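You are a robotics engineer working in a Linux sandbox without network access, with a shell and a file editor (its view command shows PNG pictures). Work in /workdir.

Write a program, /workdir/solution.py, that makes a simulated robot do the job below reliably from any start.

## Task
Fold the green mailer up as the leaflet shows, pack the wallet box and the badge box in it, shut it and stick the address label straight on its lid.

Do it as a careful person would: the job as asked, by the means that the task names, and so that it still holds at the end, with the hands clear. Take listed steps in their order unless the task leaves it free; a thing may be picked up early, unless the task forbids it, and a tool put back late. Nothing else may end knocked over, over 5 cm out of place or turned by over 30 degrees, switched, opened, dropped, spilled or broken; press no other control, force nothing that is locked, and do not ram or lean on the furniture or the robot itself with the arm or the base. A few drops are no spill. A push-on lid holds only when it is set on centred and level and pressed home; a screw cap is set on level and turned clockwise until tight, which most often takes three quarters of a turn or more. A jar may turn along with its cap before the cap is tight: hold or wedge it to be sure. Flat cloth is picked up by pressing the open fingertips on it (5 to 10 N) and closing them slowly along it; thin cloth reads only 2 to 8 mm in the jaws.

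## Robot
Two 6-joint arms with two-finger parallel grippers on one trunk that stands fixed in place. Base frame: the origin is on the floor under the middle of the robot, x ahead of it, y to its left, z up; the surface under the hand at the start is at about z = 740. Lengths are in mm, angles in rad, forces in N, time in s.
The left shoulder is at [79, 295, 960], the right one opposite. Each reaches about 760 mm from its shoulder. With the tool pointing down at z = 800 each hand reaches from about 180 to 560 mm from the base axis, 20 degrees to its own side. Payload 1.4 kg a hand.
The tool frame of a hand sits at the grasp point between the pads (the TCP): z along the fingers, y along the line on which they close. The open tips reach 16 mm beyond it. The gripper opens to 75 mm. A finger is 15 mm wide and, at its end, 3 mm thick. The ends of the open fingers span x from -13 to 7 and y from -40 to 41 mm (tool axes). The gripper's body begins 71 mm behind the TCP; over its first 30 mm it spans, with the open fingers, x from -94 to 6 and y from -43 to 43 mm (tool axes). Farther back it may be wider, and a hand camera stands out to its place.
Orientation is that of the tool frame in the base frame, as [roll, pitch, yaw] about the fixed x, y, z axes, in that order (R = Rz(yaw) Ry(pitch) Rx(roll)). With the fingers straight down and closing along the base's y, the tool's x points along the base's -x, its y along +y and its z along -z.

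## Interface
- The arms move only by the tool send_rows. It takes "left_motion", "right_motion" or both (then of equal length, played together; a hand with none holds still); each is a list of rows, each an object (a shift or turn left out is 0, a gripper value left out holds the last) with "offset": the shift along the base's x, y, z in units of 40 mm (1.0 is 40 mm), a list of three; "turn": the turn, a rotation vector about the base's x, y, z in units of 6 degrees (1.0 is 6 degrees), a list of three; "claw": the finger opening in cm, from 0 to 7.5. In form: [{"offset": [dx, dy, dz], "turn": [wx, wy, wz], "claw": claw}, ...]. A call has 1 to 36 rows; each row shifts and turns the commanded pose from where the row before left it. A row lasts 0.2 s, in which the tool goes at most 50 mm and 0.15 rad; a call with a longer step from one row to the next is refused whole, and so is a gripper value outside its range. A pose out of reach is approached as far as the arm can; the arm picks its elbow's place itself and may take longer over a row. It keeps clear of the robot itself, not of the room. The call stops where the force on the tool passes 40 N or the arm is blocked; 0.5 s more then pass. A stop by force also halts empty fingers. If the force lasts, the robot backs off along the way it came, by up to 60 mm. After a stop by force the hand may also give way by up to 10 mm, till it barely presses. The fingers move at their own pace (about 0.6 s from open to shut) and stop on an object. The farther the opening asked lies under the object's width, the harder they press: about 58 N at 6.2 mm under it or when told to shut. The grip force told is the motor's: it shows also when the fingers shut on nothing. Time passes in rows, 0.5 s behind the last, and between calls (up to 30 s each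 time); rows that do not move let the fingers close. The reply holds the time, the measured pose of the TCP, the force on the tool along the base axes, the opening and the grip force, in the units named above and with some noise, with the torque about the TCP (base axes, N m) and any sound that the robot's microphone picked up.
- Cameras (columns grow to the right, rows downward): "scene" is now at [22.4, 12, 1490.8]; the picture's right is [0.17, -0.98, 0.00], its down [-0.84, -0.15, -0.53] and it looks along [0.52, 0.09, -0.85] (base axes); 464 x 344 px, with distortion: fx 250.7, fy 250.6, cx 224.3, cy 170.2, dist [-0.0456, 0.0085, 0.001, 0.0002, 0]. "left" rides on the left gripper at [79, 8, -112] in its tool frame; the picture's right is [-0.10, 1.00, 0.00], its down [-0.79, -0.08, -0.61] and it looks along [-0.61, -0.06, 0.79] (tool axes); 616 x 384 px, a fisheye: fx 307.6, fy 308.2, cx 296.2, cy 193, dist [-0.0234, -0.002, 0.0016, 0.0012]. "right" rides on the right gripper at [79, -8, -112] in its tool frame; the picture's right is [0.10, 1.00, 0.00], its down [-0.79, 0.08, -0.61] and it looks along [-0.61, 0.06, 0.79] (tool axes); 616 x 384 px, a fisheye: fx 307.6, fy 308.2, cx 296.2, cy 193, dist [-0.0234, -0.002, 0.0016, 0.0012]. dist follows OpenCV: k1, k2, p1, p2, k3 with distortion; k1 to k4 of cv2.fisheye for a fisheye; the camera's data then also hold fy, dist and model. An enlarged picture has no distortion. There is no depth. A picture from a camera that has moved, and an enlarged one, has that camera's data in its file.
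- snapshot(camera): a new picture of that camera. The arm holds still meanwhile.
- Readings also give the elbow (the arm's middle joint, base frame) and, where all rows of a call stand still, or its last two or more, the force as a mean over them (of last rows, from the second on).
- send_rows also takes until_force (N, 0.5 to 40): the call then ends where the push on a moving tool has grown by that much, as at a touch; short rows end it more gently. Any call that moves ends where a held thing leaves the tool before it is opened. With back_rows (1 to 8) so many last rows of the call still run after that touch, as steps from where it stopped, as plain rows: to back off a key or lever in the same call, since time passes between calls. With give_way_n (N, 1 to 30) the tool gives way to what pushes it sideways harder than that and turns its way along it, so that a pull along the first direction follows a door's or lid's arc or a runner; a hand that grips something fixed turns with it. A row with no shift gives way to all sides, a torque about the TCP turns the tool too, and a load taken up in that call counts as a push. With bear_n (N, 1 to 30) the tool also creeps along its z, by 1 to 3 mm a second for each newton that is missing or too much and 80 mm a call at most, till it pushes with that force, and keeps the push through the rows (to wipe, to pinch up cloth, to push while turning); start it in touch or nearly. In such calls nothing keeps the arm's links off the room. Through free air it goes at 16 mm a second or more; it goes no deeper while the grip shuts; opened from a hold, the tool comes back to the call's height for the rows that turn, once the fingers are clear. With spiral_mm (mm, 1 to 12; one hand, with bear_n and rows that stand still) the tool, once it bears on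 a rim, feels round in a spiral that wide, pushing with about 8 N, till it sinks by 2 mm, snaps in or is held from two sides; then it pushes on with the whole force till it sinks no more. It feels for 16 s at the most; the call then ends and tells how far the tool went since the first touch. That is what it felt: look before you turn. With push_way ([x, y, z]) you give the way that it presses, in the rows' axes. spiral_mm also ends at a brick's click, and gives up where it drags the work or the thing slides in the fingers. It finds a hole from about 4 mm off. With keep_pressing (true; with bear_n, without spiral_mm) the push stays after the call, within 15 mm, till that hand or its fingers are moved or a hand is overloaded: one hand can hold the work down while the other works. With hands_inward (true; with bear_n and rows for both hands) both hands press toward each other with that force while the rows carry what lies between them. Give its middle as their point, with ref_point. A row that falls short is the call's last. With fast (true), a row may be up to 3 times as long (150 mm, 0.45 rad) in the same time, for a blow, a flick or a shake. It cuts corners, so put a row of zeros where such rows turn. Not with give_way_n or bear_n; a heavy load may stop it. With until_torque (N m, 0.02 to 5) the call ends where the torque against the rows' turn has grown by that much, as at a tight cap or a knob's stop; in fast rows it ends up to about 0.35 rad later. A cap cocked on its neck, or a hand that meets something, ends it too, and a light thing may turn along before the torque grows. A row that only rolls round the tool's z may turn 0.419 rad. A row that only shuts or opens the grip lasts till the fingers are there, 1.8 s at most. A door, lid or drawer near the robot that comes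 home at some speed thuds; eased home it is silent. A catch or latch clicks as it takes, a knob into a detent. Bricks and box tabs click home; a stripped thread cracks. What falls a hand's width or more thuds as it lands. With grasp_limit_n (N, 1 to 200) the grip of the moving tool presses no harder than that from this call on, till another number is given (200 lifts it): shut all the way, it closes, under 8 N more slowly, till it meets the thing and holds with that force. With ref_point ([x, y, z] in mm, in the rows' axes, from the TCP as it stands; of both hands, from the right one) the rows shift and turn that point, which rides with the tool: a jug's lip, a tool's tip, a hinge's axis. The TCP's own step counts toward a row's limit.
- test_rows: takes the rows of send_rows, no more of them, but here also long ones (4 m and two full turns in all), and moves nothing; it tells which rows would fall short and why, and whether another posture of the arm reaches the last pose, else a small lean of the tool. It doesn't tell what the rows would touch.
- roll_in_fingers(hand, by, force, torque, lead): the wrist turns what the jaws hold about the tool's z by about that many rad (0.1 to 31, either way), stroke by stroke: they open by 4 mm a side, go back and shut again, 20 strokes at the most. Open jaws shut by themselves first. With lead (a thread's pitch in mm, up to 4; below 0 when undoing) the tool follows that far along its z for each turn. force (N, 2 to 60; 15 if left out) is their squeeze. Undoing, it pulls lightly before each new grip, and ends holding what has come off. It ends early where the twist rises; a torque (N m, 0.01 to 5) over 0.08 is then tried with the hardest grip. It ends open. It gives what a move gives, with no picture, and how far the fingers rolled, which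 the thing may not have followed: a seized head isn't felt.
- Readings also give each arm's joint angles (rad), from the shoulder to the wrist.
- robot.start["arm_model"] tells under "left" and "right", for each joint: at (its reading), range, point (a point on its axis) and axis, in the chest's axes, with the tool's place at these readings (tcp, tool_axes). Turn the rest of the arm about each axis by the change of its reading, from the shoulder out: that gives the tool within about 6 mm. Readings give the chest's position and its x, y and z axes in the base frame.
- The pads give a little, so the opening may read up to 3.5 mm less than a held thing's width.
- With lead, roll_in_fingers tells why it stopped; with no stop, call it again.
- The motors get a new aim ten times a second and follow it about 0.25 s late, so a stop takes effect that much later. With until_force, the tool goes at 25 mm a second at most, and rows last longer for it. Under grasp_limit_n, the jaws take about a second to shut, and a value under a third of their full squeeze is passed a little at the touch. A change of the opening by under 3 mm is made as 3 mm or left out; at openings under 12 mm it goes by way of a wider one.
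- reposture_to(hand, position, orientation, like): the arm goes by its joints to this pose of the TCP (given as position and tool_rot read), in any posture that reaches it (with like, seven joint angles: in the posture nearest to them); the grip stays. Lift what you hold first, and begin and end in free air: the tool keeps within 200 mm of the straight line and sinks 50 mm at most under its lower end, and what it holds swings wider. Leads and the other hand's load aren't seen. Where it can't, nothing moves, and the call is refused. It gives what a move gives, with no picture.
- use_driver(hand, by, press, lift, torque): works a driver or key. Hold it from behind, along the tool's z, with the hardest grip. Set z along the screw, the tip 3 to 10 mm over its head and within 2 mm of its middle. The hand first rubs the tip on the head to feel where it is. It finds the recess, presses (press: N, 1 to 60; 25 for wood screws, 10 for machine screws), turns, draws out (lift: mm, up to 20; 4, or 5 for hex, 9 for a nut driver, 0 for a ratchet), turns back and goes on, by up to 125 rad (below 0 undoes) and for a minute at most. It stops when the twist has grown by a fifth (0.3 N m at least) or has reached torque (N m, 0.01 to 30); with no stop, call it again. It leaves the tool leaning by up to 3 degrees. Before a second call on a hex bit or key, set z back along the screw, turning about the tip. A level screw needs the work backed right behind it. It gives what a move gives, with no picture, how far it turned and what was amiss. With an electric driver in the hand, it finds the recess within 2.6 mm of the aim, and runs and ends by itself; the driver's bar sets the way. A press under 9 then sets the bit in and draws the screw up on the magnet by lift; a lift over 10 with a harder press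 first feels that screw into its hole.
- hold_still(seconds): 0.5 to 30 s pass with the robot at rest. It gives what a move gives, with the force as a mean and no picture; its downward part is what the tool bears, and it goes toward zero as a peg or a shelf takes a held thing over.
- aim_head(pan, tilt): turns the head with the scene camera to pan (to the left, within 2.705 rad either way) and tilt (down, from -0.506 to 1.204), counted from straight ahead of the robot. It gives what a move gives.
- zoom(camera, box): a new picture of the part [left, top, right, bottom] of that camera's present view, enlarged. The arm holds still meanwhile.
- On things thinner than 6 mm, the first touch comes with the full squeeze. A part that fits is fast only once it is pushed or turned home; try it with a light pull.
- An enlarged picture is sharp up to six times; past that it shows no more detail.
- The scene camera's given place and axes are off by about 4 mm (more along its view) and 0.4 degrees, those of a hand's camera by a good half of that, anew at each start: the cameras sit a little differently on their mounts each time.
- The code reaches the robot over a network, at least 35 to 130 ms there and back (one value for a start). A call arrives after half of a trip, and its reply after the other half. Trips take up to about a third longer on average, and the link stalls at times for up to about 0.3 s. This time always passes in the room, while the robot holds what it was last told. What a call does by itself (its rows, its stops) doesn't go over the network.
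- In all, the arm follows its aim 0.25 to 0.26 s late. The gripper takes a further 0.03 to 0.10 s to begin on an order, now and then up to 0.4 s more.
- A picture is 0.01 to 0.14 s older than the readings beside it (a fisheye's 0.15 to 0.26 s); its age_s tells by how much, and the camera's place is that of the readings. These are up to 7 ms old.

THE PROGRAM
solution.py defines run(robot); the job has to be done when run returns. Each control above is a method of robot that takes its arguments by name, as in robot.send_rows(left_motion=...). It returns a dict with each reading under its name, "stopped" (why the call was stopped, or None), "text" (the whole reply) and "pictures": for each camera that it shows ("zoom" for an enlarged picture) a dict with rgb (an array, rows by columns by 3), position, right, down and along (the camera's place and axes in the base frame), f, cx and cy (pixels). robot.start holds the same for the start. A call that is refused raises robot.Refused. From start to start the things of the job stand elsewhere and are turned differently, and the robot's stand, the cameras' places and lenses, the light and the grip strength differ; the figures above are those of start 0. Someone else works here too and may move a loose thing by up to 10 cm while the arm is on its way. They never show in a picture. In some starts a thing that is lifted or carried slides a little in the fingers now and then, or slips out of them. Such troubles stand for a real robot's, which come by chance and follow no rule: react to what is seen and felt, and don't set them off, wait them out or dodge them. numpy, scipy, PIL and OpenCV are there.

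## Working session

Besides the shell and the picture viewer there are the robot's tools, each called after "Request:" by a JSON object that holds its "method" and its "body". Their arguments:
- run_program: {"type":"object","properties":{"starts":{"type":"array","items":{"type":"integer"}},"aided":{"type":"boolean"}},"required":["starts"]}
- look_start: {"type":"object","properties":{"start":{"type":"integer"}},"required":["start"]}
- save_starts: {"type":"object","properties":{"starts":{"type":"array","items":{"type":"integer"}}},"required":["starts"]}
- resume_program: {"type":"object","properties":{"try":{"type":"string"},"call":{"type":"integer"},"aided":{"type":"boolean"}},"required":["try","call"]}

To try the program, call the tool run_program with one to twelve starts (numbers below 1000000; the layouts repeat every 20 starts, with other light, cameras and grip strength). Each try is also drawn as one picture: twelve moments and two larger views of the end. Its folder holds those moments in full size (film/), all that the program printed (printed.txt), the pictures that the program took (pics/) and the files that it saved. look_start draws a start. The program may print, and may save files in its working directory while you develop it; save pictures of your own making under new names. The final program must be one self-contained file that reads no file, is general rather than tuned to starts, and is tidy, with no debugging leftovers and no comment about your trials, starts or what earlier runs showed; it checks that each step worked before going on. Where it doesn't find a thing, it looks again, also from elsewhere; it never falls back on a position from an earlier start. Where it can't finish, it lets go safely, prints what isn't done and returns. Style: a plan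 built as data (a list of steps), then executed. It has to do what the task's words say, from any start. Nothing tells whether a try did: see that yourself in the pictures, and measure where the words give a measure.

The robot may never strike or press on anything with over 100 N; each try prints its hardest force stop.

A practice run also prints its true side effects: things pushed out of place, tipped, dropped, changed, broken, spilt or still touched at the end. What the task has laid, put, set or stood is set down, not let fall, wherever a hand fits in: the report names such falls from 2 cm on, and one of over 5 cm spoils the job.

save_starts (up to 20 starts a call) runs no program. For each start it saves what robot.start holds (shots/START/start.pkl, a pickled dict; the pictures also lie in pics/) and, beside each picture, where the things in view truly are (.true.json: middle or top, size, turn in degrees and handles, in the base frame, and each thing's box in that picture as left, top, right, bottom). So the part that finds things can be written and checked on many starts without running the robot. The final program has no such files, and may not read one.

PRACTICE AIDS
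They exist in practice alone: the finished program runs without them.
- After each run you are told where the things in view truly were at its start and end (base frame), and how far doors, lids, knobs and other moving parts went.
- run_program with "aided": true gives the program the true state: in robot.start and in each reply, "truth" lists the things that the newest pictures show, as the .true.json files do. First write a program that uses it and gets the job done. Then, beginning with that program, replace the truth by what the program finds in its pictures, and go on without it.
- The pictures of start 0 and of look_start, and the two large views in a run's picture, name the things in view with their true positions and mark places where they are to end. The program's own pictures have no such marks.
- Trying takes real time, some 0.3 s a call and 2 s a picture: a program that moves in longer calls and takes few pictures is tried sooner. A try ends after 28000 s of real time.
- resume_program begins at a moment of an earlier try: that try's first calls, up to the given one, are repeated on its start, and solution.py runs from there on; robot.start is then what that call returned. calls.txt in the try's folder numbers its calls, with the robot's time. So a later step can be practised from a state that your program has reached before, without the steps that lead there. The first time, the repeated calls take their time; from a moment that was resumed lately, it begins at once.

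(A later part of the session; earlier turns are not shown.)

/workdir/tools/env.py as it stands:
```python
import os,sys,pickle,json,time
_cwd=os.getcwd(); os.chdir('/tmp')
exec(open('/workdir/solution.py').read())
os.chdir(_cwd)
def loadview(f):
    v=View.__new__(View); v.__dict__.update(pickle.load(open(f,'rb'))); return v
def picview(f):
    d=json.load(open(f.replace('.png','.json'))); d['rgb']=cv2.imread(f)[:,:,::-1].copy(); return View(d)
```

```bash
cd /workdir && cat dev/e_fold.py dev/x_dev.py dev/e22.py dev/e23.py
```

```text
# ---------------------------------------------------------------- folding

def need(score, what):
    if score < ENOUGH:
        raise Trouble(f"there is no room to {what}")


def reach_of(panel):
    """How far a panel reaches from its crease."""
    _, outline, at, out = PANELS[panel]
    return ((outline - at[:2]) @ out[:2]).max()


class Straddle:
    """The jaws set across a crease. Places are given outward from the crease and above the table."""

    def __init__(self, mailer, panel, station, lean, face):
        _, _, at, out = PANELS[panel]
        along = np.cross(out, UP)
        self.rot = mailer.place[:3, :3] @ turn(out, lean) @ pointing(face=face * along)
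        self.foot, self.out = carry(mailer.place, at * (1, 1, 0) + station * np.abs(along)), mailer.way(out)
        self.inner, self.reach = -np.sign(self.rot[:, 1] @ self.out), reach_of(panel)

    def tool(self, outward, height, roll, width):
        """The pose with the inner fingertip at a place and the hand rolled inward by so many degrees."""
        rot = turn(np.cross(self.out, UP), roll) @ self.rot
        place = self.foot + outward * self.out + (height + 5.5 * abs(rot[2, 0])) * UP
        return holding(rot, TIP + (0, self.inner * width / 2, 0), place)


def straddles(hands, side, panel, stations, path, shapes=None, touched=(*PANELS, "table")):
    """The ways to set the jaws across a crease, each with its ease, the best first."""
    ways = [Straddle(hands.mailer, panel, station, lean, face)
            for station in stations for lean in range(-50, 51, 10) for face in (1, -1)]
    tools, widths = np.array([[mark.tool for mark in path(way)] for way in ways]), [m.claw for m in path(ways[0])]
    scores = hands.rate(side, tools, widths, shapes, touched)
    merit = np.minimum(scores, 1.1) + [-0.6 * way.rot[2, 2] for way in ways]
    return [(merit[i], scores[i], side, ways[i]) for i in np.argsort(-merit)]


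def best_straddle(hands, sides, panel, stations, path):
    _, score, side, way = max((straddles(hands, side, panel, stations, path)[0] for side in sides), key=lambda w: w[0])
    need(score, f"get under the {panel}")
    hands.draw_back(OTHER[side])
    return side, way


BEHIND = 9


def crease_path(way, roll=30):
    return [Mark(way.tool(-BEHIND, CARD + up, r, 70), 70) for up, r in ((30, 0), (0, -3), (0, roll / 2), (0, roll), (30, roll))]


def crease(hands, side, way, roll=30):
    """Press behind the crease with one fingertip, feel for the panel's edge with the other and roll it up."""
    rig, arm = hands.rig, hands.arms[side]
    bear = -20 * UP - 3 * way.out

    def set_at(tilt, width, claw=None, rows=1, force=bear):
        return Mark(way.tool(-BEHIND, CARD, tilt, width), claw, force, rows)

    above = way.tool(-BEHIND, CARD + 8, 1, 75)
    hands.travel(side, raised(above, 20), claw=75)
    rig.move({side: [above]}, step=8)
    rig.settle(side, 2.5, 2)
    rig.move({side: [set_at(1, 75, rows=2, force=-3 * UP), set_at(1, 75, rows=4)]}, step=8)
    catches = 0
    for tilt in np.arange(0, -8, -1.5):
        width = min(arm.width + 5, 75) if catches else 75
        rig.move({side: [set_at(tilt + 1.5, width, width, 2), set_at(tilt, width, rows=2),
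                         set_at(tilt, way.reach + 8, way.reach - 6, 8)]}, grasp_limit_n=6)
        catches = catches + 1 if arm.width > way.reach - 3 else 0
        if catches == 2:
            break
    else:
        raise Trouble("the fingertip doesn't find the edge of the card")
    width = arm.width
    if width > way.reach + 7:
        width = way.reach + 5
        rig.move({side: [set_at(tilt, width, width, 6, -3 * UP), set_at(tilt, width, rows=4)]}, grasp_limit_n=7)
    rig.move({side: [set_at(tilt + 2, width, 0, 3), set_at(8, width, rows=6)]
              + [set_at(r, width) for r in np.linspace(14, roll, 4)]}, step=8, grasp_limit_n=6)
    rig.wait(7)
    rig.move({side: [Mark(arm.aim, 75, -12 * UP), set_at(roll, 75, rows=2, force=0 * UP)]
              + [way.tool(-BEHIND, CARD + 7, r, 75) for r in np.linspace(roll, 0, 4)]}, step=15)


def lift_edge(hands, panel, stations, roll=30):
    """Bend a flat panel up far enough for a finger to get under it."""
    side, way = best_straddle(hands, SIDES, panel, stations, lambda way: crease_path(way, roll))
    crease(hands, side, way, roll)
    hands.rig.move({side: [way.tool(-BEHIND, 45, 0, 75)]})
    hands.mailer = hands.mailer.folded({panel: 0.5 * roll})


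def push(hands, side, stages, spots, what, seconds=9, back=1, width=0):
    """One hand holds the base down while the other pushes through the stages, waits, and goes part of the way back."""
    holder, shapes = OTHER[side], [stage.mailer for stage in stages]
    tools, score = hands.lay_out(side, stages)
    hold, room = hands.find_hold(holder, spots, shapes, filling(hands.arms[side], tools), width)
    if room < 0.8:
        hold, room = hands.find_hold(holder, spots, shapes, np.array([[*stage.tip, 25] for stage in stages]), width)
        tools, score = hands.lay_out(side, stages, filling(hands.arms[holder], hold.tool, width))
    need(min(score, room), what)
    hold_down(hands, holder, hold)
    hands.travel(side, tools[0])
    hands.rig.move({side: [Mark(tool, force=1.5 * stage.way) for tool, stage in zip(tools[1:-back], stages[1:])]}, step=9)
    hands.rig.wait(seconds)
    hands.rig.move({side: list(tools[-back:])}, step=15)
    hands.mailer = stages[-1].mailer


def on_panel(mailer, angles, panel, x, y, off=0.0, **more):
    """The stage in which the fingertips push on a panel's outer face, or stand off from it."""
    shape = mailer.folded(angles)
    return Stage(shape.at(panel, x, y, -off), shape.way(UP, panel), shape, **more)


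def hold_down(hands, side, hold):
    """Press the mailer down with a hand, unless it does so there already."""
    arm = hands.arms[side]
    pressing = np.linalg.norm(arm.wanted) > 5
    if not pressing or np.linalg.norm(gap(arm.aim, hold.tool)) > 0.01:
        if pressing:
            hands.let_go(side)
        if ease(arm, raised(hold.tool, 25)[None], hold.claw, [], other=hands.filled(OTHER[side]))[0] < 1:
            hands.draw_back(OTHER[side])
        hands.press(side, hold)


# For each wall: the tab by which it is swung, where that is pinched, the slants to try, and the push per 100 degrees.
SWINGS = {"back wall": ("wing", (96, 168), np.arange(-15, 46, 7.5), 2.4),
          "front wall": ("front ear", (98, -84), -np.arange(15, 61, 7.5), 2.4)}


HOLD=[10]
def plan_swing(hands, side, wall, end):
    """The best way in which a hand goes to a tab, swings the wall over to an angle and back, and leaves."""
    m, way = hands.mailer, WAY[side]
    tab, (x, y), slants, _ = SWINGS[wall]
    tab, start, fingers = f"{side} {tab}", max(m.angles[wall], 5), turn(UP, way * slants) @ (-way, 0, 0)
    grasps = np.concatenate([hand((way * x, y, CARD / 2), fingers, face * np.cross(fingers, UP)) for face in (1, -1)])
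    shapes = [m.folded({wall: a, "lid": 0, tab: 0}) for a in np.r_[np.linspace(start, end, 8), 0.8 * end, 0.6 * end]]
    bends = [(first, middle, last) for first in ((20, 30, 40) if start < 30 else m.angles[tab] + np.array([0, 10, 20]))
             for middle in (0, -10) + (10,) * (wall == "back wall") for last in (-10, -20, -30)]
    swings = np.concatenate([
        np.stack([shape.folded({tab: np.interp(shape.angles[wall], (start, 88, 142), bend)}).frames[tab] @ grasps
                  for shape in shapes], 1) for bend in bends])
    rots, spot = swings[:, :1, :3, :3], m.at(tab, way * x, y)
    lowest = spot[2] - np.abs(rots[..., 2, :2]) @ (5.5, 20.5)
    astride = holding(rots, TIP, spot + np.maximum(TABLE + 3 - lowest, 0)[..., None] * UP)
    outside = pose(-38 * unit(rots[..., 2] * (1, 1, 0))) @ astride
    paths = np.concatenate([raised(outside, 25), outside, astride, swings, swings[:, -1:] @ pose((0, 0, -55))], 1)
    scores = np.minimum(hands.rate(side, paths[:, :2], 36), hands.rate(
        side, paths[:, 1:], [36, 36] + [0] * 10 + [30], [m, m, *shapes, shapes[-1]], (tab, PANELS[tab][0])))
    best = (np.minimum(scores, 1.1) - np.linspace(0, 0.05, len(scores))).argmax()
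    return scores[best], paths[best], shapes


def swing_wall(hands, side, wall):
    """Pinch a tab and swing its wall over as far as the arm can, so that it springs back to nearly upright."""
    for end in (142, 125, 105, 80):
        score, path, shapes = plan_swing(hands, side, wall, end)
        if score > 0.45:
            break
    hold, room = hands.find_hold(OTHER[side], on_side_wall(-WAY[side]), shapes, filling(hands.arms[side], path), 66)
    need(min(score, room), f"swing the {wall} to {end}")
    hold_down(hands, OTHER[side], hold)
    hands.travel(side, path[0], claw=36)
    lifts = [Mark(tool, force=(0.5 + SWINGS[wall][3] * shape.angles[wall] / 100) * shape.way(UP, wall))
             for tool, shape in zip(path[4:-3], shapes[1:])]
    hands.rig.move({side: [path[1], path[2], Mark(path[3], 0, rows=5), *lifts]}, step=9, grasp_limit_n=45)
    hands.rig.wait(HOLD[0])
    hands.rig.move({side: [*path[-3:-1], Mark(path[-2], 30, rows=3), path[-1]]}, step=12)
    hands.mailer = shapes[-1]


def on_side_wall(way):
    return [(way * x, y) for x, y in ((165, 0), (175, 0), (187, 0))]


def fold_ear(hands, side, end):
    m, ear, way, sign = hands.mailer, f"{side} {end} ear", WAY[side], -1 if end == "front" else 1
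    start = m.angles[ear]
    steps = [(start, 18), (start, 2)] + [(a, 0) for a in (30, 60, 85, 105, 125) if a > start + 10] + [(105, 4), (75, 18)]
    reached = np.maximum.accumulate([a for a, _ in steps])
    stages = [on_panel(m, {ear: a}, ear, way * 116, sign * np.interp(far, (30, 85, 125), (66, 70, 64)), off)
              for (a, off), far in zip(steps, reached)]
    spots = [(-way * x, y) for x in (25, 45, 5) for y in (0, -20, 20)]
    push(hands, side, stages, spots, f"fold the {ear}", back=2)


def wall_path(way):
    """Under a side wall, up with it, over its top, and down astride it: places from the outer wall's crease."""
    return [Mark(way.tool(x, z, -tilt, width), width, gradual=True) for x, z, tilt, width in WALL_PATH]


WALL_PATH = [(140, 16, 50, 0), (127, 7, 50, 0), (108, 7, 50, 0), (104, 20, 50, 0), (97, 39, 50, 0), (77, 66, 48, 20),
             (43, 87, 46, 52), (0, 93, 44, 72), (-38, 80, 36, 63), (-41, 61, 22, 51), (-35, 42, 10, 40),
             (-21.5, 29, 3, 25), (-8.5, 24, 0, 10), (-15, 24, 0, 24), (-15, 85, 0, 24)]


def close_side(hands, side):
    m, rig, holder = hands.mailer, hands.rig, OTHER[side]
    walls = [f"{side} {name}" for name in ("outer wall", "wall top", "inner wall")]
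    shut = m.folded(dict.fromkeys(walls, 90))
    touched = (*walls, f"{side} front ear", f"{side} back ear", "table")
    spots = [(-WAY[side] * x, y) for x in (25, 10, 40, 55) for y in (0, -20, 20)]
    shapes, options = [m] * 7 + [shut] * (len(WALL_PATH) - 7), []
    for _, score, _, way in straddles(hands, side, walls[0], (0, -10, 10), wall_path, shapes, touched)[:6]:
        filled = np.vstack([filling(hands.arms[side], mark.tool, mark.claw) for mark in wall_path(way)[6:]])
        hold, room = hands.find_hold(holder, spots, [m], filled)
        options.append((min(score, room, 0.9), -len(options), way, hold))
        if options[-1][0] >= 0.9:
            break
    score, _, way, hold = max(options, key=lambda option: option[:2])
    need(score, f"close the {side} side")
    marks = wall_path(way)
    hands.draw_back(side)
    hands.press(holder, hold)
    hands.travel(side, marks[0].tool)
    rig.move({side: marks[1:9]}, step=9, grasp_limit_n=25)
    rig.wait(3)
    rig.move({side: marks[9:-3] + [marks[-3]._replace(claw=0), Mark(marks[-3].tool, rows=5)]}, step=7)
    rig.wait(2)
    rig.move({side: marks[-2:]}, step=12)
    hands.let_go(holder)
    hands.mailer = shut


def drag(hands, goal):
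    """Slide the mailer toward a pose with a fingertip of each hand on it."""
    start, rig = hands.mailer, hands.rig
    d = gap(start.place, goal)
    shapes = [start.moved(nudged(start.place, d * t)) for t in np.linspace(0, 1, 4)]
    rots, paths = ROTATIONS[ROTATIONS[:, 2, 2] < -0.7], {}
    for side in SIDES:
        options = np.concatenate([np.stack([hand_on(rots, shape.at("base", WAY[side] * x, y, CARD))
                                            for shape in shapes], 1) for x in (115, 60) for y in (-25, 25)])
        other = filling(hands.arms["left"], paths["left"]) if paths else None
        scores = hands.rate(side, options, 0, shapes, other=other)
        best = (np.minimum(scores, 1) - options[:, 0, 2, 2] - np.linspace(0, 0.2, len(scores))).argmax()
        need(scores[best], "slide the mailer")
        paths[side] = options[best]
    for side in SIDES:
        hands.press(side, Mark(paths[side][0], 0), 8)
    pulls = {side: 3.5 * unit(path[-1, :3, 3] - path[0, :3, 3] + 1e-6) - 8 * UP for side, path in paths.items()}
    rig.move({side: [Mark(tool, force=pulls[side], rows=2) for tool in path] for side, path in paths.items()}, step=8)
    hands.mailer = shapes[-1]
    for side in SIDES:
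        hands.let_go(side)

FINE=[False]
_move=Rig.move
def _logged(rig,paths,step=30.0,**o):
    fr=sys._getframe(1); tag=fr.f_code.co_name
    n=len(next(iter(paths.values())))
    groups=[{s:p[i:i+1] for s,p in paths.items()} for i in range(n)] if FINE[0] and tag not in('travel','press','let_go') else [paths]
    for g in groups:
        try: _move(rig,g,step,**o)
        finally:
            for s in g:
                if tag not in('travel','let_go','press') or np.linalg.norm(rig.arms[s].miss())>9: brief(rig,s,tag)
Rig.move=_logged
_last=['']
def brief(rig,side,tag):
    a=rig.arms[side]; F=inv(HANDS[0].mailer.place) if HANDS else np.eye(4); R=F[:3,:3]; I=lambda v:','.join(str(int(round(x))) for x in v)
    now=set(re.sub(r'\.\d','',rig.robot.angles()).replace(', ',',').replace('] ',']').split()); d=' '.join(sorted(now-set(_last[0]))); _last[0]=now
    log(rig.robot.calls,tag[:5],side[0],I(carry(F,a.tip())),'m'+I(R@a.miss()),'f'+I(R@a.push()),f'w{a.width:.0f}',d)
import re
HANDS=[]
_need=need
def need(score,what):
    log('  need',what,round(float(score),2),'cpu',round(time.process_time(),1)); _need(score,what)
TN={n:n for n in PANELS}|{'flap':'tuck flap','left wing':'left lid wing','right wing':'right lid wing'}
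short=lambda n:''.join(w[0] for w in n.split()).upper()
def seen(h,pic=None,unsure=()):
    R=h.rig.robot; c0=R.calls; t0=time.process_time()
    if not hasattr(h.rig,'scene'): h.rig.scene=h.rig.look('scene')
    z=h.look(unsure); t=R.truth
    tr={n:t[TN[n]]['now'] for n in PANELS if 'now' in t.get(TN[n],{}) and t[TN[n]]['call']>c0}
    m=t.get('green mailer',{})
    log('SEEN',' '.join(f"{short(n)}={a:.0f}"+(f"({tr[n]:.0f})" if n in tr and abs(tr[n]-a)>3 else '' if n in tr else '?') for n,a in h.mailer.angles.items() if abs(a)>4 or abs(tr.get(n,0))>4),h.mailer.place[:2,3].round(),round(yaw_of(h.mailer.place)),m.get('centre'),m.get('yaw'),f'{time.process_time()-t0:.0f}s')
    if pic: z.mailer=(h.mailer.place,h.mailer.angles); keep(z,pic)
def until(h,name,panel,least,f,*a,tries=3,also=(),**k):
    for i in range(tries):
        if h.mailer.angles[panel]>=least: return
        step(h,name+str(i),f,*a,unsure=(panel,)+also,**k)
    if h.mailer.angles[panel]<least: raise SystemExit
def store(h,name): save(name,rig=h.rig,hands=h)
def resume(robot,path):
    d=restore(robot,path); rig=d['rig']
    for s,a in rig.arms.items():
        if not hasattr(a,'wanted'):
            j=a.chain(np.zeros(6))[1]; a.shoulder=np.r_[j[0,:2],j[1,2]]; a.wanted=np.zeros(3); a.claw=a.width
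    for s,a in rig.arms.items(): a.adrift=getattr(a,'adrift',False); a.posture=list(robot.start[s+'_joint angles'])
    h=d.get('hands') or Hands(rig,Mailer(d['blank'])); HANDS[:]=[h]
    h.things={n:Solid(s.name,s.frame,s.outline,s.low,s.high) for n,s in h.things.items()}; h.mailer=Mailer(h.mailer.place,h.mailer.angles)
    return h
def true_things(h):
    t=h.rig.robot.truth
    for n in ('wallet box','badge box','label feeder'):
        if n in t: x=t[n]; h.things[n]=block(n,flat(*x['centre'][:2],x['yaw']),x['size'])
def step(h,name,f,*a,fine=False,unsure=(),**k):
    FINE[0]=fine; log('==',name)
    try: f(h,*a,**k)
    except Trouble as e: log('TROUBLE',e)
    FINE[0]=False
    h.clear(); seen(h,name,unsure); store(h,name)
def shot(h,name,side=None,pts=None):
    m=h.mailer; pts=carry(m.place,[(-110,-70,0),(-110,70,90),(110,70,0),(110,-70,90)] if pts is None else pts)
    keep(h.rig.zoom('scene',h.rig.scene,pts),name+'_s'); log('  shot',name,h.rig.robot.angles())
    if side: keep(h.rig.look(side),name+'_h')
def run(robot):
  try:
    h=resume(robot,'049_start14/front20')
    for s in SIDES:
        for e in ('front','back'): until(h,s[0]+e[0],f'{s} {e} ear',60,fold_ear,s,e,tries=1,also=(e+' wall',),fine=s=='left')
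    until(h,'li','left inner wall',13,lift_edge,'left inner wall',(25,-25),32,tries=2)
    step(h,'ls',close_side,'left',fine=True,unsure=('left outer wall','left wall top','left inner wall','front wall','back wall'))
  except SystemExit: log('gave up')
def shove(h,side,wall,x,top=96):
    m=h.mailer; y=-98 if wall=='front wall' else 96; a0=m.angles[wall]
    st=[on_panel(m,{wall:a},wall,x,y,off) for a,off in ((a0,22),(a0,4),((a0+top)/2,0),(top,0),(top-10,22))]
    tools,score=h.lay_out(side,st,h.filled(OTHER[side])); log('score',score)
    h.travel(side,tools[0]); FINE[0]=True
    h.rig.move({side:[Mark(t,force=2.5*s.way) for t,s in zip(tools[1:-1],st[1:])]},step=6); h.rig.wait(2); brief(h.rig,OTHER[side],'other'); shot(h,wall[0])
    h.rig.move({side:[tools[-1]]}); FINE[0]=False
def run(robot):
    h=resume(robot,'050_start14/li0'); rig=h.rig
    class Stop(Exception): pass
    def wait(s,w=rig.wait):
        w(s)
        if s==2: raise Stop
    rig.wait=wait
    try: close_side(h,'left')
    except Stop: pass
    del rig.wait
    h.mailer=h.mailer.folded({'left outer wall':90,'left wall top':60,'left inner wall':105})
    L=h.arms['left']; rig.move({'left':[Mark(L.tool(),0,-6*UP,rows=3)]},grasp_limit_n=8)
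    h.let_go('right'); store(h,'astride')
    shove(h,'right','back wall',55); shot(h,'b2')
    shove(h,'right','front wall',45); shot(h,'f2')
    rig.move({'left':[Mark(L.aim,0,-10*UP,rows=8)]},grasp_limit_n=40); shot(h,'sq')
    rig.move({'left':[Mark(L.tool(),24,rows=4),raised(L.tool(),60)]},step=10)
    h.clear(); shot(h,'end'); store(h,'end')
```

```bash
cd /workdir && cat dev/a_core.py
```

```text
from typing import NamedTuple

import numpy as np
import cv2
from scipy.sparse.csgraph import dijkstra
from scipy.spatial.distance import cdist
from scipy.spatial.transform import Rotation

SIDES = ("left", "right")
TABLE = 740.0
UP = np.array([0.0, 0.0, 1.0])
TIP = np.array([1.5, 0.0, 16.0])


class Trouble(Exception):
    """A step could not be done or did not work."""


# ---------------------------------------------------------------- poses

def unit(v):
    v = np.asarray(v, float)
    return v / np.linalg.norm(v, axis=-1, keepdims=True)


def spin(axis, angle):
    """Rotation matrices about a unit axis (rad)."""
    x, y, z = axis
    k, angle = np.array([[0, -z, y], [z, 0, -x], [-y, x, 0]]), np.asarray(angle)[..., None, None]
    return np.eye(3) + np.sin(angle) * k + (1 - np.cos(angle)) * (k @ k)


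def turn(axis, degrees):
    return spin(unit(axis), np.radians(degrees))


def from_vector(v):
    size = np.linalg.norm(v)
    return spin(np.asarray(v) / size, size) if size > 1e-12 else np.eye(3)


def to_vector(rot):
    return cv2.Rodrigues(np.ascontiguousarray(rot))[0].ravel() if np.trace(rot) < 2.9 else \
        np.array([rot[2, 1] - rot[1, 2], rot[0, 2] - rot[2, 0], rot[1, 0] - rot[0, 1]]) \
        * (0.5 + (3 - np.trace(rot)) / 12)


def pose(place=(0, 0, 0), rot=np.eye(3)):
    t = np.zeros(np.broadcast_shapes(np.shape(place)[:-1], np.shape(rot)[:-2]) + (4, 4))
    t[..., :3, :3], t[..., :3, 3], t[..., 3, 3] = rot, place, 1
    return t


def holding(rot, own, place):
    """The poses with these rotations that put a point of their own at a place."""
    return pose(place - (rot @ np.asarray(own, float)[..., None])[..., 0], rot)


def about(point, axis, degrees):
    """The motion that turns about a line."""
    return holding(turn(axis, degrees), point, point)


def flat(x, y, yaw, z=TABLE):
    return pose((x, y, z), turn(UP, yaw))


def yaw_of(t):
    return np.degrees(np.arctan2(t[1, 0], t[0, 0]))


def wrap(degrees, period=360.0):
    return (degrees + period / 2) % period - period / 2


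def inv(t):
    return holding(np.swapaxes(t[..., :3, :3], -1, -2), t[..., :3, 3], 0)


def carry(t, points):
    points = np.asarray(points, float)
    shift = t[..., :3, 3] if points.ndim == 1 or t.ndim == 2 else t[..., None, :3, 3]
    return points @ np.swapaxes(t[..., :3, :3], -1, -2) + shift


def gap(a, b):
    """Shift and turn that take pose a to pose b."""
    return np.r_[b[:3, 3] - a[:3, 3], to_vector(b[:3, :3] @ a[:3, :3].T)]


def nudged(t, d):
    return pose(t[:3, 3] + d[:3], from_vector(d[3:]) @ t[:3, :3])


def pointing(along=-UP, face=(-1, 0, 0)):
    """Tool rotations from the way the fingers point and the way the camera side faces."""
    z = unit(along)
    x = unit(face - (face * z).sum(-1, keepdims=True) * z)
    return np.stack(np.broadcast_arrays(x, np.cross(z, x), z), -1)


def hand(tip, along=-UP, face=(-1, 0, 0)):
    return holding(pointing(along, face), TIP, tip)


def raised(t, height):
    return pose((0, 0, height)) @ t


# ---------------------------------------------------------------- one arm

class Arm:
    """Kinematics of one arm, with what is known of its joint errors and friction."""

    JOINTS = [0, 1, 3, 4, 5, 6]
    LINKS, CRANK, WRIST = (20.0, 264.0, 252.14, 74.1), np.radians(13.77), np.array([-44.0, 0.0, -166.3])
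    STIFFNESS = np.array([80, 80, 80, 10, 10, 10]) * 1000.0
    PLAY = np.radians([0.23, 0.13, 0.14, 0.15, 0.16, 0.27])
    DROOP = np.radians([0, 0, 0, 0.28, 0.12, 0.08])
    # The errors: joint offsets (6), the foot's shift and turn (6), the camera mount's (6), the amount of play.
    USUAL = np.r_[np.zeros(18), 1.0]
    SPREAD = np.r_[np.radians([0.8, 0.8, 0.8, 2.5, 1.5, 3]), 4, 4, 2.5, np.radians([0.45, 0.45, 0.01]),
                   [1.0] * 3, np.radians([0.15] * 3), 0.35]

    def __init__(self, start, side):
        model, chest = start["arm_model"][side], np.array(start["chest position"])
        self.side = side
        self.sign = 1 if side == "left" else -1
        self.zero = np.array(model["at"])[self.JOINTS]
        self.limits = np.array(model["range"])[self.JOINTS]
        self.points = np.array(model["point"])[self.JOINTS] + chest
        self.axes = np.array([unit(a) for a in np.array(model["axis"])[self.JOINTS]])
        self.home = pose(model["tcp"] + chest, Rotation.from_matrix(np.transpose(model["tool_axes"])).as_matrix())
        joints = self.chain(np.zeros(6))[1]
        self.shoulder = np.r_[joints[0, :2], joints[1, 2]]
        self.errors = self.USUAL.copy()
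        self.lag = np.radians([[0.35, 0.85, 0.75, 0.8, 0.65, 0.4]] * 2)
        self.way = np.zeros(6)
        self.command, self.adrift = None, False
        self.read(start)
        self.restart()
        self.mount = inv(self.reading) @ View(start["pictures"][side]).pose

    def read(self, reply):
        rot = Rotation.from_euler("xyz", reply[self.side + "_tool_rot"]).as_matrix()
        self.reading = pose(reply[self.side + "_position"], rot)
        self.q = self.solve(self.reading)[0]
        self.command = self.reading if self.command is None else self.command
        self.wound = self.solve(self.command)[0] - self.q
        self.slack = np.tanh(self.wound / (0.6 * self.lag.mean(0)))
        self.width = reply[self.side + "_width"]
        self.posture = list(reply[self.side + "_joint angles"])
        self.felt = np.array(reply[self.side + "_contact_force"])

    def chain(self, q):
        """The tool's pose, and a point and the direction of each joint's axis."""
        rot, shift = np.eye(3), np.zeros(3)
        points, axes = np.empty((6, 3)), np.empty((6, 3))
        for i in range(6):
            points[i], axes[i] = rot @ self.points[i] + shift, rot @ self.axes[i]
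            rot = rot @ spin(self.axes[i], q[i] - self.zero[i])
            shift = points[i] - rot @ self.points[i]
        return pose(shift, rot) @ self.home, points, axes

    def solve(self, target):
        """Joint angles for tool poses, and how far (rad) they stay from their ends."""
        x, z = target[..., :3, 0], target[..., :3, 2]
        wrist = carry(target, self.WRIST) - self.shoulder
        heading = np.arctan2(wrist[..., 1], wrist[..., 0])
        out = np.stack([np.cos(heading), np.sin(heading), 0 * heading], -1)
        pitch = np.arctan2((z * out).sum(-1), z[..., 2]) % (2 * np.pi)
        swing = np.arccos(np.clip(self.sign * (z * np.cross(out, UP)).sum(-1), -1, 1))
        under = np.cos(pitch)[..., None] * out - np.sin(pitch)[..., None] * UP
        roll = np.arctan2(self.sign * (x * np.cross(under, z)).sum(-1), (x * under).sum(-1))
        offset, upper, fore, last = self.LINKS
        r = np.hypot(wrist[..., 0], wrist[..., 1]) - offset - last * np.sin(pitch)
        h = wrist[..., 2] - last * np.cos(pitch)
        bend = np.arccos(np.clip((r * r + h * h - upper**2 - fore**2) / (2 * upper * fore), -1, 1))
        lean = np.arctan2(r, h) - np.arctan2(fore * np.sin(bend), upper + fore * np.cos(bend))
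        q = np.stack([-self.sign * heading, lean, bend + self.CRANK, pitch - lean - bend - self.CRANK, swing, roll], -1)
        return q, np.minimum(np.minimum(q - self.limits[:, 0], self.limits[:, 1] - q).min(-1), bend - 0.3)

    def forward(self, q):
        """Tool poses for joint angles, and the places of shoulder, elbow, knuckle, wrist and wrist motor."""
        out = np.stack([np.cos(q[..., 0]), -self.sign * np.sin(q[..., 0]), 0 * q[..., 0]], -1)

        def link(pitch):
            return np.sin(pitch)[..., None] * out + np.cos(pitch)[..., None] * UP

        pitch, swing, roll = q[..., 1:4].sum(-1), q[..., 4:5], self.sign * q[..., 5:6]
        under = link(pitch + np.pi / 2)
        steps = [out, link(q[..., 1]), link(q[..., 1] + q[..., 2] - self.CRANK), link(pitch), under]
        joints = self.shoulder + np.cumsum(np.stack(steps, -2) * np.r_[self.LINKS, -55][:, None], -2)
        z = np.sin(swing) * link(pitch) + self.sign * np.cos(swing) * np.cross(out, UP)
        rot = pointing(z, np.cos(roll) * under + np.sin(roll) * np.cross(under, z))
        return holding(rot, self.WRIST, joints[..., 3, :]), joints

    def weight(self, q):
        """Rough gravity torque on each joint (N m)."""
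        tool, points, axes = self.chain(q)
        masses = np.array([1.3, 1.0, 0.45, 0.4, 0.7])[:, None]
        middles = np.vstack([(points[1:4] + points[2:5]) / 2, points[5], carry(tool, (-35, 0, -95))])
        levers = [((middles[max(j - 1, 0):] - points[j]) * masses[max(j - 1, 0):]).sum(0) for j in range(6)]
        return (axes * np.cross(levers, (0, 0, -0.00981))).sum(1)

    def true_joints(self, q, slack, errors):
        return q + errors[:6] + self.DROOP * np.tanh(self.weight(q) / 0.1) - errors[18] * self.PLAY * slack

    def foot(self, errors):
        """The motion from where the arm is said to be mounted to where it is."""
        return nudged(pose(self.points[0]), errors[6:12]) @ pose(-self.points[0])

    def true_tool(self, q, slack, errors):
        return self.foot(errors) @ self.chain(self.true_joints(q, slack, errors))[0]

    def tool(self):
        """Where the tool truly is."""
        return self.true_tool(self.q, self.slack, self.errors)

    def tip(self):
        return carry(self.tool(), TIP)

    def lens(self, errors=None):
        """The camera's pose in the tool frame."""
        return nudged(self.mount, (self.errors if errors is None else errors)[12:18])

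    def miss(self):
        """From where the fingertips are to where they are wanted."""
        return carry(self.aim, TIP) - self.tip()

    def push(self):
        """The force that the fingertips exert, from how far the joints are wound up."""
        wound = self.wound - np.clip(self.wound, -self.lag[0], self.lag[1]) * 0.9
        tool, points, axes = self.chain(self.q)
        levers = np.cross(axes, carry(tool, TIP) - points)
        return np.linalg.lstsq(levers / self.STIFFNESS[:, None], wound, rcond=None)[0]

    def strongest(self, target, way):
        """The hardest push at a pose that doesn't wind the joints up so far that the arm counts as blocked."""
        tool, points, axes = self.chain(self.solve(target)[0])
        wind = np.cross(axes, carry(tool, TIP) - points) @ way / self.STIFFNESS
        return min(np.radians(10) / np.abs(wind).max(), 0.36 / np.linalg.norm(wind @ axes))

    def row(self, target, force):
        """The row that takes the tool to a true pose, allowing for friction, play and a wanted push."""
        q, room = self.solve(inv(self.foot(self.errors)) @ target)
        if room < -0.25:
            raise Trouble(f"the {self.side} hand can't reach {np.round(target[:3, 3])}")
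        self.way = np.clip(self.way + (q - self.aim_q) / np.radians(0.15), -1, 1)
        self.aim, self.aim_q = target, q
        wind = self.way * np.where(self.way > 0, self.lag[1], self.lag[0]) + self.load
        tool, points, axes = self.chain(q)
        wind += np.cross(axes, carry(tool, TIP) - points) @ force / self.STIFFNESS
        motors = 2 * q - self.true_joints(q, np.tanh(wind / (0.6 * self.lag.mean(0))), self.errors) + wind
        motors = np.clip(motors, self.limits[:, 0] + 0.02, self.limits[:, 1] - 0.02)
        step = gap(self.command, self.chain(motors)[0])
        step /= max(1, np.linalg.norm(step[:3]) / 49, np.linalg.norm(step[3:]) / 0.148)
        self.command = nudged(self.command, step)
        return {"offset": (step[:3] / 40).tolist(), "turn": (np.degrees(step[3:]) / 6).tolist()}

    def learn_friction(self):
        """After a move through free air: note how far each joint trails."""
        trail = self.wound - self.load
        for j in np.flatnonzero(np.abs(self.way) == 1):
            k = int(self.way[j] > 0)
            self.lag[k, j] += 0.3 * (np.clip(trail[j] * self.way[j], 0, 0.03) - self.lag[k, j])

    def restart(self):
        """Plan on from where the tool is."""
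        self.aim_q = self.true_joints(self.q, self.slack, self.errors)
        self.aim = self.tool()
        self.load, self.wanted, self.claw = np.zeros(6), np.zeros(3), self.width


# ---------------------------------------------------------------- pictures

class View:
    """A picture with its camera."""

    def __init__(self, picture):
        self.rgb = np.asarray(picture["rgb"])
        axes = np.column_stack([picture["right"], picture["down"], picture["along"]])
        self.pose = pose(picture["position"], Rotation.from_matrix(axes).as_matrix())
        self.focal = np.array([picture["f"], picture.get("fy", picture["f"])], float)
        self.centre = np.array([picture["cx"], picture["cy"]], float)
        self.model, self.dist = picture.get("model"), picture.get("dist")
        self.hidden = np.zeros(self.rgb.shape[:2], np.uint8)

    def project(self, points, camera=None):
        q = carry(inv(self.pose if camera is None else camera), points)
        d = self.dist
        if self.model == "fisheye":
            r = np.hypot(q[..., 0], q[..., 1]) + 1e-9
            t = np.minimum(np.arctan2(r, q[..., 2]), 1.6)
            xy = q[..., :2] * (t * (1 + d[0] * t**2 + d[1] * t**4 + d[2] * t**6 + d[3] * t**8) / r)[..., None]
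        else:
            xy = q[..., :2] / np.maximum(q[..., 2:], 1.0)
            if self.model == "radial":
                x, y = xy[..., 0], xy[..., 1]
                r2 = x * x + y * y
                k = 1 + d[0] * r2 + d[1] * r2**2 + d[4] * r2**3
                xy = np.stack([x * k + 2 * d[2] * x * y + d[3] * (r2 + 2 * x * x),
                               y * k + d[2] * (r2 + 2 * y * y) + 2 * d[3] * x * y], -1)
        return xy * self.focal + self.centre

    def colours(self, blur=0.7):
        """The picture as floats, with what the hands hide blanked out."""
        image = cv2.GaussianBlur(self.rgb.astype(np.float32), (0, 0), blur)
        image[self.hidden > 0] = np.nan
        return image

    def from_above(self, frame, xs, ys, z=0.0):
        """The picture laid out on a plane of a frame; rows follow ys and columns xs."""
        x, y = np.meshgrid(xs, ys)
        return sample(self.colours(), self.project(carry(frame, np.stack([x, y, 0 * x + z], -1))))


def sample(image, at):
    at = np.clip(at, -9, 9999).astype(np.float32)
    return cv2.remap(image, at[..., 0], at[..., 1], cv2.INTER_LINEAR,
                     borderMode=cv2.BORDER_CONSTANT, borderValue=(np.nan,) * 4)


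def greenness(image):
    return (image[..., 1] - image[..., 0]) / (image.sum(-1) + 30)


# ---------------------------------------------------------------- both arms

class Mark(NamedTuple):
    """A tool pose to go to, with the opening and the push wanted there and the least rows to take."""
    tool: np.ndarray
    claw: float = None
    force: tuple = (0, 0, 0)
    rows: int = 1
    gradual: bool = False


class Rig:
    """Moves the arms along true poses and takes pictures."""

    def __init__(self, robot):
        self.robot = robot
        self.arms = {side: Arm(robot.start, side) for side in SIDES}
        self.heard = ""
        self.scene_error = np.eye(4)

    def note(self, reply):
        for arm in self.arms.values():
            if arm.side + "_position" in reply:
                arm.read(reply)
        self.heard += "".join(line for line in reply["text"].lower().splitlines() if "click" in line)
        return reply

    def move(self, paths, step=30.0, **options):
        """Take each named hand through its marks, at most step mm a row; the hands reach their marks together."""
        paths = {side: [mark if isinstance(mark, Mark) else Mark(mark) for mark in path]
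                 for side, path in paths.items()}
        rows = {side: [] for side in paths}
        for marks in zip(*paths.values()):
            legs = [(self.arms[side], mark) for side, mark in zip(paths, marks)]
            shifts = [gap(arm.aim @ pose(TIP), mark.tool @ pose(TIP)) for arm, mark in legs]
            count = max(max(np.linalg.norm(d[:3]) / step, np.linalg.norm(d[3:]) / min(0.11, step / 150), mark.rows)
                        for d, (_, mark) in zip(shifts, legs))
            shares = np.linspace(0, 1, int(np.ceil(count)) + 1)[1:]
            for d, (arm, mark) in zip(shifts, legs):
                tip, force, claw = arm.aim @ pose(TIP), arm.wanted, arm.claw
                arm.wanted = np.array(mark.force, float)
                for share in shares:
                    row = arm.row(nudged(tip, d * share) @ pose(-TIP), force + (arm.wanted - force) * share)
                    if mark.claw is not None:
                        arm.claw = claw + (mark.claw - claw) * (share if mark.gradual else 1)
                        row["claw"] = arm.claw / 10
                    rows[arm.side].append(row)
        for first in range(0, len(rows[next(iter(rows))]), 36):
            motions = {side + "_motion": rows[side][first:first + 36] for side in rows}
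            reply = self.note(self.robot.send_rows(**motions, **options))
            if reply["stopped"] or "out of reach" in reply["text"]:
                for side, arm in self.arms.items():
                    if side in paths or np.linalg.norm(arm.felt) < 0.5 * np.linalg.norm(arm.wanted):
                        arm.command = arm.reading
                        arm.read(reply)
                        arm.restart()
                    arm.adrift = True
                raise Trouble("a move was cut short: " + str(reply["stopped"] or "out of reach"))

    def anchor(self, side):
        """In free air: a stop leaves the commanded pose unknown, so name one."""
        arm = self.arms[side]
        try:
            reply = self.robot.reposture_to(
                hand=side, position=arm.reading[:3, 3].tolist(), like=arm.posture,
                orientation=Rotation.from_matrix(arm.reading[:3, :3]).as_euler("xyz").tolist())
        except self.robot.Refused:
            return
        arm.command, arm.adrift = arm.reading, False
        self.note(reply)
        arm.restart()

    def wait(self, seconds):
        self.note(self.robot.hold_still(seconds=seconds))

    def settle(self, side, within=1.2, tries=3):
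        """In free air: bring the fingertips closer to their aim."""
        arm = self.arms[side]
        for _ in range(tries):
            if np.linalg.norm(arm.miss()) < within:
                break
            short = arm.aim_q - arm.true_joints(arm.q, arm.slack, arm.errors)
            turn_back = (np.abs(short) > np.radians(0.12)) & (short * arm.way <= 0)
            arm.way[turn_back] = np.sign(short[turn_back]) * 0.8
            arm.load = np.where(turn_back, 0, arm.load + short * (short * arm.way > 0))
            self.move({side: [arm.aim]})

    def look(self, camera):
        view = View(self.note(self.robot.snapshot(camera=camera))["pictures"][camera])
        if camera == "scene":
            view.pose = self.scene_error @ view.pose
        else:
            view.pose = self.arms[camera].tool() @ self.arms[camera].lens()
        return view

    def zoom(self, camera, view, points, margin=6):
        """An enlarged picture of the part of a view that holds the points."""
        at, size = view.project(points), np.array(view.rgb.shape[1::-1], float)
        low, high = at.min(0) - margin, at.max(0) + margin
        half = size * np.clip(((high - low) / size).max(), 1 / 6, 1) / 2
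        middle = np.clip((low + high) / 2, half, size - half)
        reply = self.robot.zoom(camera=camera, box=np.r_[middle - half, middle + half].tolist())
        close = View(reply["pictures"]["zoom"])
        if camera == "scene":
            close.pose = self.scene_error @ close.pose
        else:
            arm = self.arms[camera]
            close.pose = arm.tool() @ arm.lens() @ inv(arm.reading @ arm.mount) @ close.pose
        return close
```

```bash
cd /workdir && ls runs/051_start14 runs/051_start14/film | head -50; cat tools/l.sh; tools/l.sh | tail -30; cat dev/dbg.py; tail -5 runs/051_start14/printed.txt
```

```text
runs/051_start14:
calls.txt
film
film.png
log.txt
pics
printed.txt
solution.py

runs/051_start14/film:
00_467s.png
01_501s.png
02_501s.png
03_528s.png
04_558s.png
05_591s.png
06_591s.png
07_627s.png
08_666s.png
09_702s.png
10_702s.png
11_733s.png
#!/bin/bash
# compact view of the newest run's log
d=$(ls -d /workdir/runs/* | tail -${N:-1} | head -1); echo $d
sed -e 's/  */ /g' -e 's/\[ /[/g' -e 's/\.0\b//g' $d/log.txt | grep -v "${V:-zzzz}" | cut -c1-${W:-200}; tail -${T:-4} $d/printed.txt | cut -c1-200
/workdir/runs/051_start14
 need close the left side 0.9 cpu 2.7
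232 press r 43,-8,-2 m-3,8,7 f-1,1,-23 w0 BW=68 FW=77 LBE=75 LFE=77 M=[415,6,741]-92 RBE=79 RFE=76 RIW=0 RWT=-0 t0
234 close l -77,-9,61 m7,-1,2 f1,0,-1 w64 FW=76 LBE=101 LFE=109 LIW=35 LOW=94 LWT=23
236 close l -74,-6,39 m-5,-4,-13 f0,1,-5 w16 BW=67 LBE=89 LFE=89 LIW=109 LOW=89 LWT=53
238 run l -76,-4,39 m1,-1,0 f0,-1,-1 w16 LIW=112 LWT=49
 ! 239 ['right hand out of reach, approached as far as the arm can: row 3 (row 3: the arm would meet the other arm; short by 20 mm and 0.035 rad)']
         ~~~~~^^^^^^^^^^^^^^^^
  File "solution.py", line 385, in move
    raise Trouble("a move was cut short: " + str(reply["stopped"] or "out of reach"))
sol.Trouble: a move was cut short: out of reach


# ---------------------------------------------------------------- development only
import sys, pickle, time, traceback
np.set_printoptions(precision=1, suppress=True, linewidth=200)
LOG = open('log.txt', 'w', buffering=1)
def log(*a):
    print(*a, file=LOG)
class Spy:
    def __init__(s, robot, calls=0):
        s._r = robot; s.start = robot.start; s.Refused = robot.Refused; s.calls = calls; s.truth = {}; s.last = {}
        s.eat(robot.start)
    def eat(s, r):
        for t in r.get('truth') or []: s.truth[t['name'].replace('green mailer ', '')] = dict(t, call=s.calls)
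        s.last = r
    def __getattr__(s, name):
        f = getattr(s._r, name)
        def g(**kw):
            r = f(**kw); s.calls += 1; s.eat(r)
            extra = [l for l in r['text'].split('\n') if any(w in l for w in ('sound', 'heard', 'click', 'reach', 'stopped', 'thud', 'left the'))]
            if extra: log('   !', s.calls, extra)
            return r
        return g
    def angles(s):
        short = lambda n: ''.join(w[0] for w in n.split()).upper() if n != 'left outer wall' or True else n
        out = ' '.join(f"{short(n)}={t['now']:.1f}" for n, t in sorted(s.truth.items()) if 'now' in t and t['call'] == s.calls and abs(t['now']) > 0.3)
        m = s.truth.get('green mailer')
        return out + (f" M={m['centre']} {m['yaw']} t{m['tilt']}" if m else '')
def state(rig, side, tag='', frame=None):
    a = rig.arms[side]; F = np.eye(4) if frame is None else inv(frame); R = F[:3, :3]
    log(f'[{rig.robot.calls}]', tag, side[0], 'tip', carry(F, a.tip()), 'miss', R @ a.miss(), 'push', R @ a.push(), f'w{a.width:.0f}', rig.robot.angles())
import types
_m = types.ModuleType('sol'); sys.modules['sol'] = _m
def _register():
    for k, v in list(globals().items()):
        if isinstance(v, type) and v.__module__ in (__name__, 'sol', 'builtins') and k not in ('Spy',) and not k.startswith('_'):
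            try: v.__module__ = 'sol'; setattr(_m, k, v)
            except TypeError: pass
def save(name, **things):
    _register()
    rig = things['rig']; robot = rig.robot; rig.robot = None
    pickle.dump(dict(things, calls=robot.calls), open(name + '.pkl', 'wb')); rig.robot = robot
    log('saved', name, 'at call', robot.calls)
def restore(robot, path):
    _register()
    d = pickle.load(open('/workdir/runs/' + path + '.pkl', 'rb'))
    d['rig'].robot = Spy(robot, d['calls'])
    return d
def keep(view, name):
    cv2.imwrite(name + '.png', view.rgb[:, :, ::-1])
    pickle.dump({k: v for k, v in view.__dict__.items()}, open(name + '.view', 'wb'))
    try: _move(rig,g,step,**o)
         ~~~~~^^^^^^^^^^^^^^^^
  File "solution.py", line 385, in move
    raise Trouble("a move was cut short: " + str(reply["stopped"] or "out of reach"))
sol.Trouble: a move was cut short: out of reach
```

```bash
cd /workdir && python3 -c "
from PIL import Image
im=Image.open('runs/051_start14/film.png'); print(im.size)
"; ls runs/051_start14/pics | tail; cat tools/dry.py
```

```text
(1280, 1000)
285_zoom.json
285_zoom.png
# dry run of the planners, no robot: python3 tools/dry.py 'code'
exec(open('/workdir/tools/env.py').read())
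st=pickle.load(open(f'/workdir/shots/14/start.pkl','rb'))
class R:
    start=st; calls=0
    def angles(s): return ''
rig=Rig(R())
def fake(paths,step=30,**o):
    for s,p in paths.items():
        a=rig.arms[s]
        for m in p:
            m=m if isinstance(m,Mark) else Mark(m); a.aim=m.tool; a.wanted=np.array(m.force,float)
            if m.claw is not None: a.width=a.claw=max(m.claw,0)
rig.move=fake; rig.wait=lambda s:None
Arm.tool=lambda a:a.aim
Arm.learn_friction=lambda a:None
NEEDS=[]
def crease(*a): pass
def need_(): pass
Rig.settle=lambda *a,**k:None
def need(score,what): NEEDS.append((what,round(float(score),2)))
def H(x,y,yaw=-90,**ang):
    h=Hands(rig,Mailer(flat(x,y,yaw),{k.replace('_',' '):v for k,v in ang.items()}))
    for s,a in rig.arms.items(): a.aim=h.home(s); a.width=0; a.wanted=np.zeros(3)
    return h
def why(side,tool,width,solids,touched=(),other=None):
    a=rig.arms[side]; q,room=a.solve(tool); p=balls(a,tool,width); out=[(room/0.2,'J%d'%(np.minimum(q-a.limits[:,0],a.limits[:,1]-q).argmin()+1))]
    for so in [TOP,*ROBOT,*solids]:
        c=WANTED>1.5; c[:FINGERS]&=so.name not in touched; c[-2:]&=so.name!='robot'
        g=np.where(c,(so.distance(p)-RADII)/(20 if so.name=='robot' else WANTED+1e-9),9); out.append((g.min(),f'{so.name}#{g.argmin()-FINGERS}'))
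    if other is not None: out.append((((cdist(other[:,:3],p[COARSE])-other[:,3:]-RADII[COARSE]).min()-8)/16,'other'))
    z=tool[:3,2]
    return f'lean{np.degrees(np.arccos(-z[2])):.0f} az{np.degrees(np.arctan2(-z[0],z[1])):.0f} '+' '.join(f'{n}:{v:.2f}' for v,n in sorted(out)[:2])
VERB=[False]
_lay=Hands.lay_out
def lay(h,side,stages,other=None):
    t,s=_lay(h,side,stages,other)
    if VERB[0]:
        for i,(tool,g) in enumerate(zip(t,stages)): print('  ',i,why(side,tool,0,h.solids(g.mailer),g.touched,other),'fit',g.fit and g.fit(tool[None,:3,:3]).round(2))
    return t,s
Hands.lay_out=lay
_fh=Hands.find_hold
def fh(h,side,spots,shapes,other,width=0):
    T_,s=_fh(h,side,spots,shapes,other,width); t=T_.tool
    if VERB[0]: print('   hold',round(s,2),carry(inv(h.mailer.place)@t,TIP).round(),why(side,t,width,sum([h.solids(x) for x in shapes],[]),('base',),other))
    return T_,s
Hands.find_hold=fh
def T(f,h,*a,**k):
    NEEDS.clear(); t=time.time(); f(h,*a,**k)
    for s,b in rig.arms.items(): b.aim=h.home(s); b.width=0; b.wanted=np.zeros(3)
    return min(n[1] for n in NEEDS)
exec(sys.argv[1])
```

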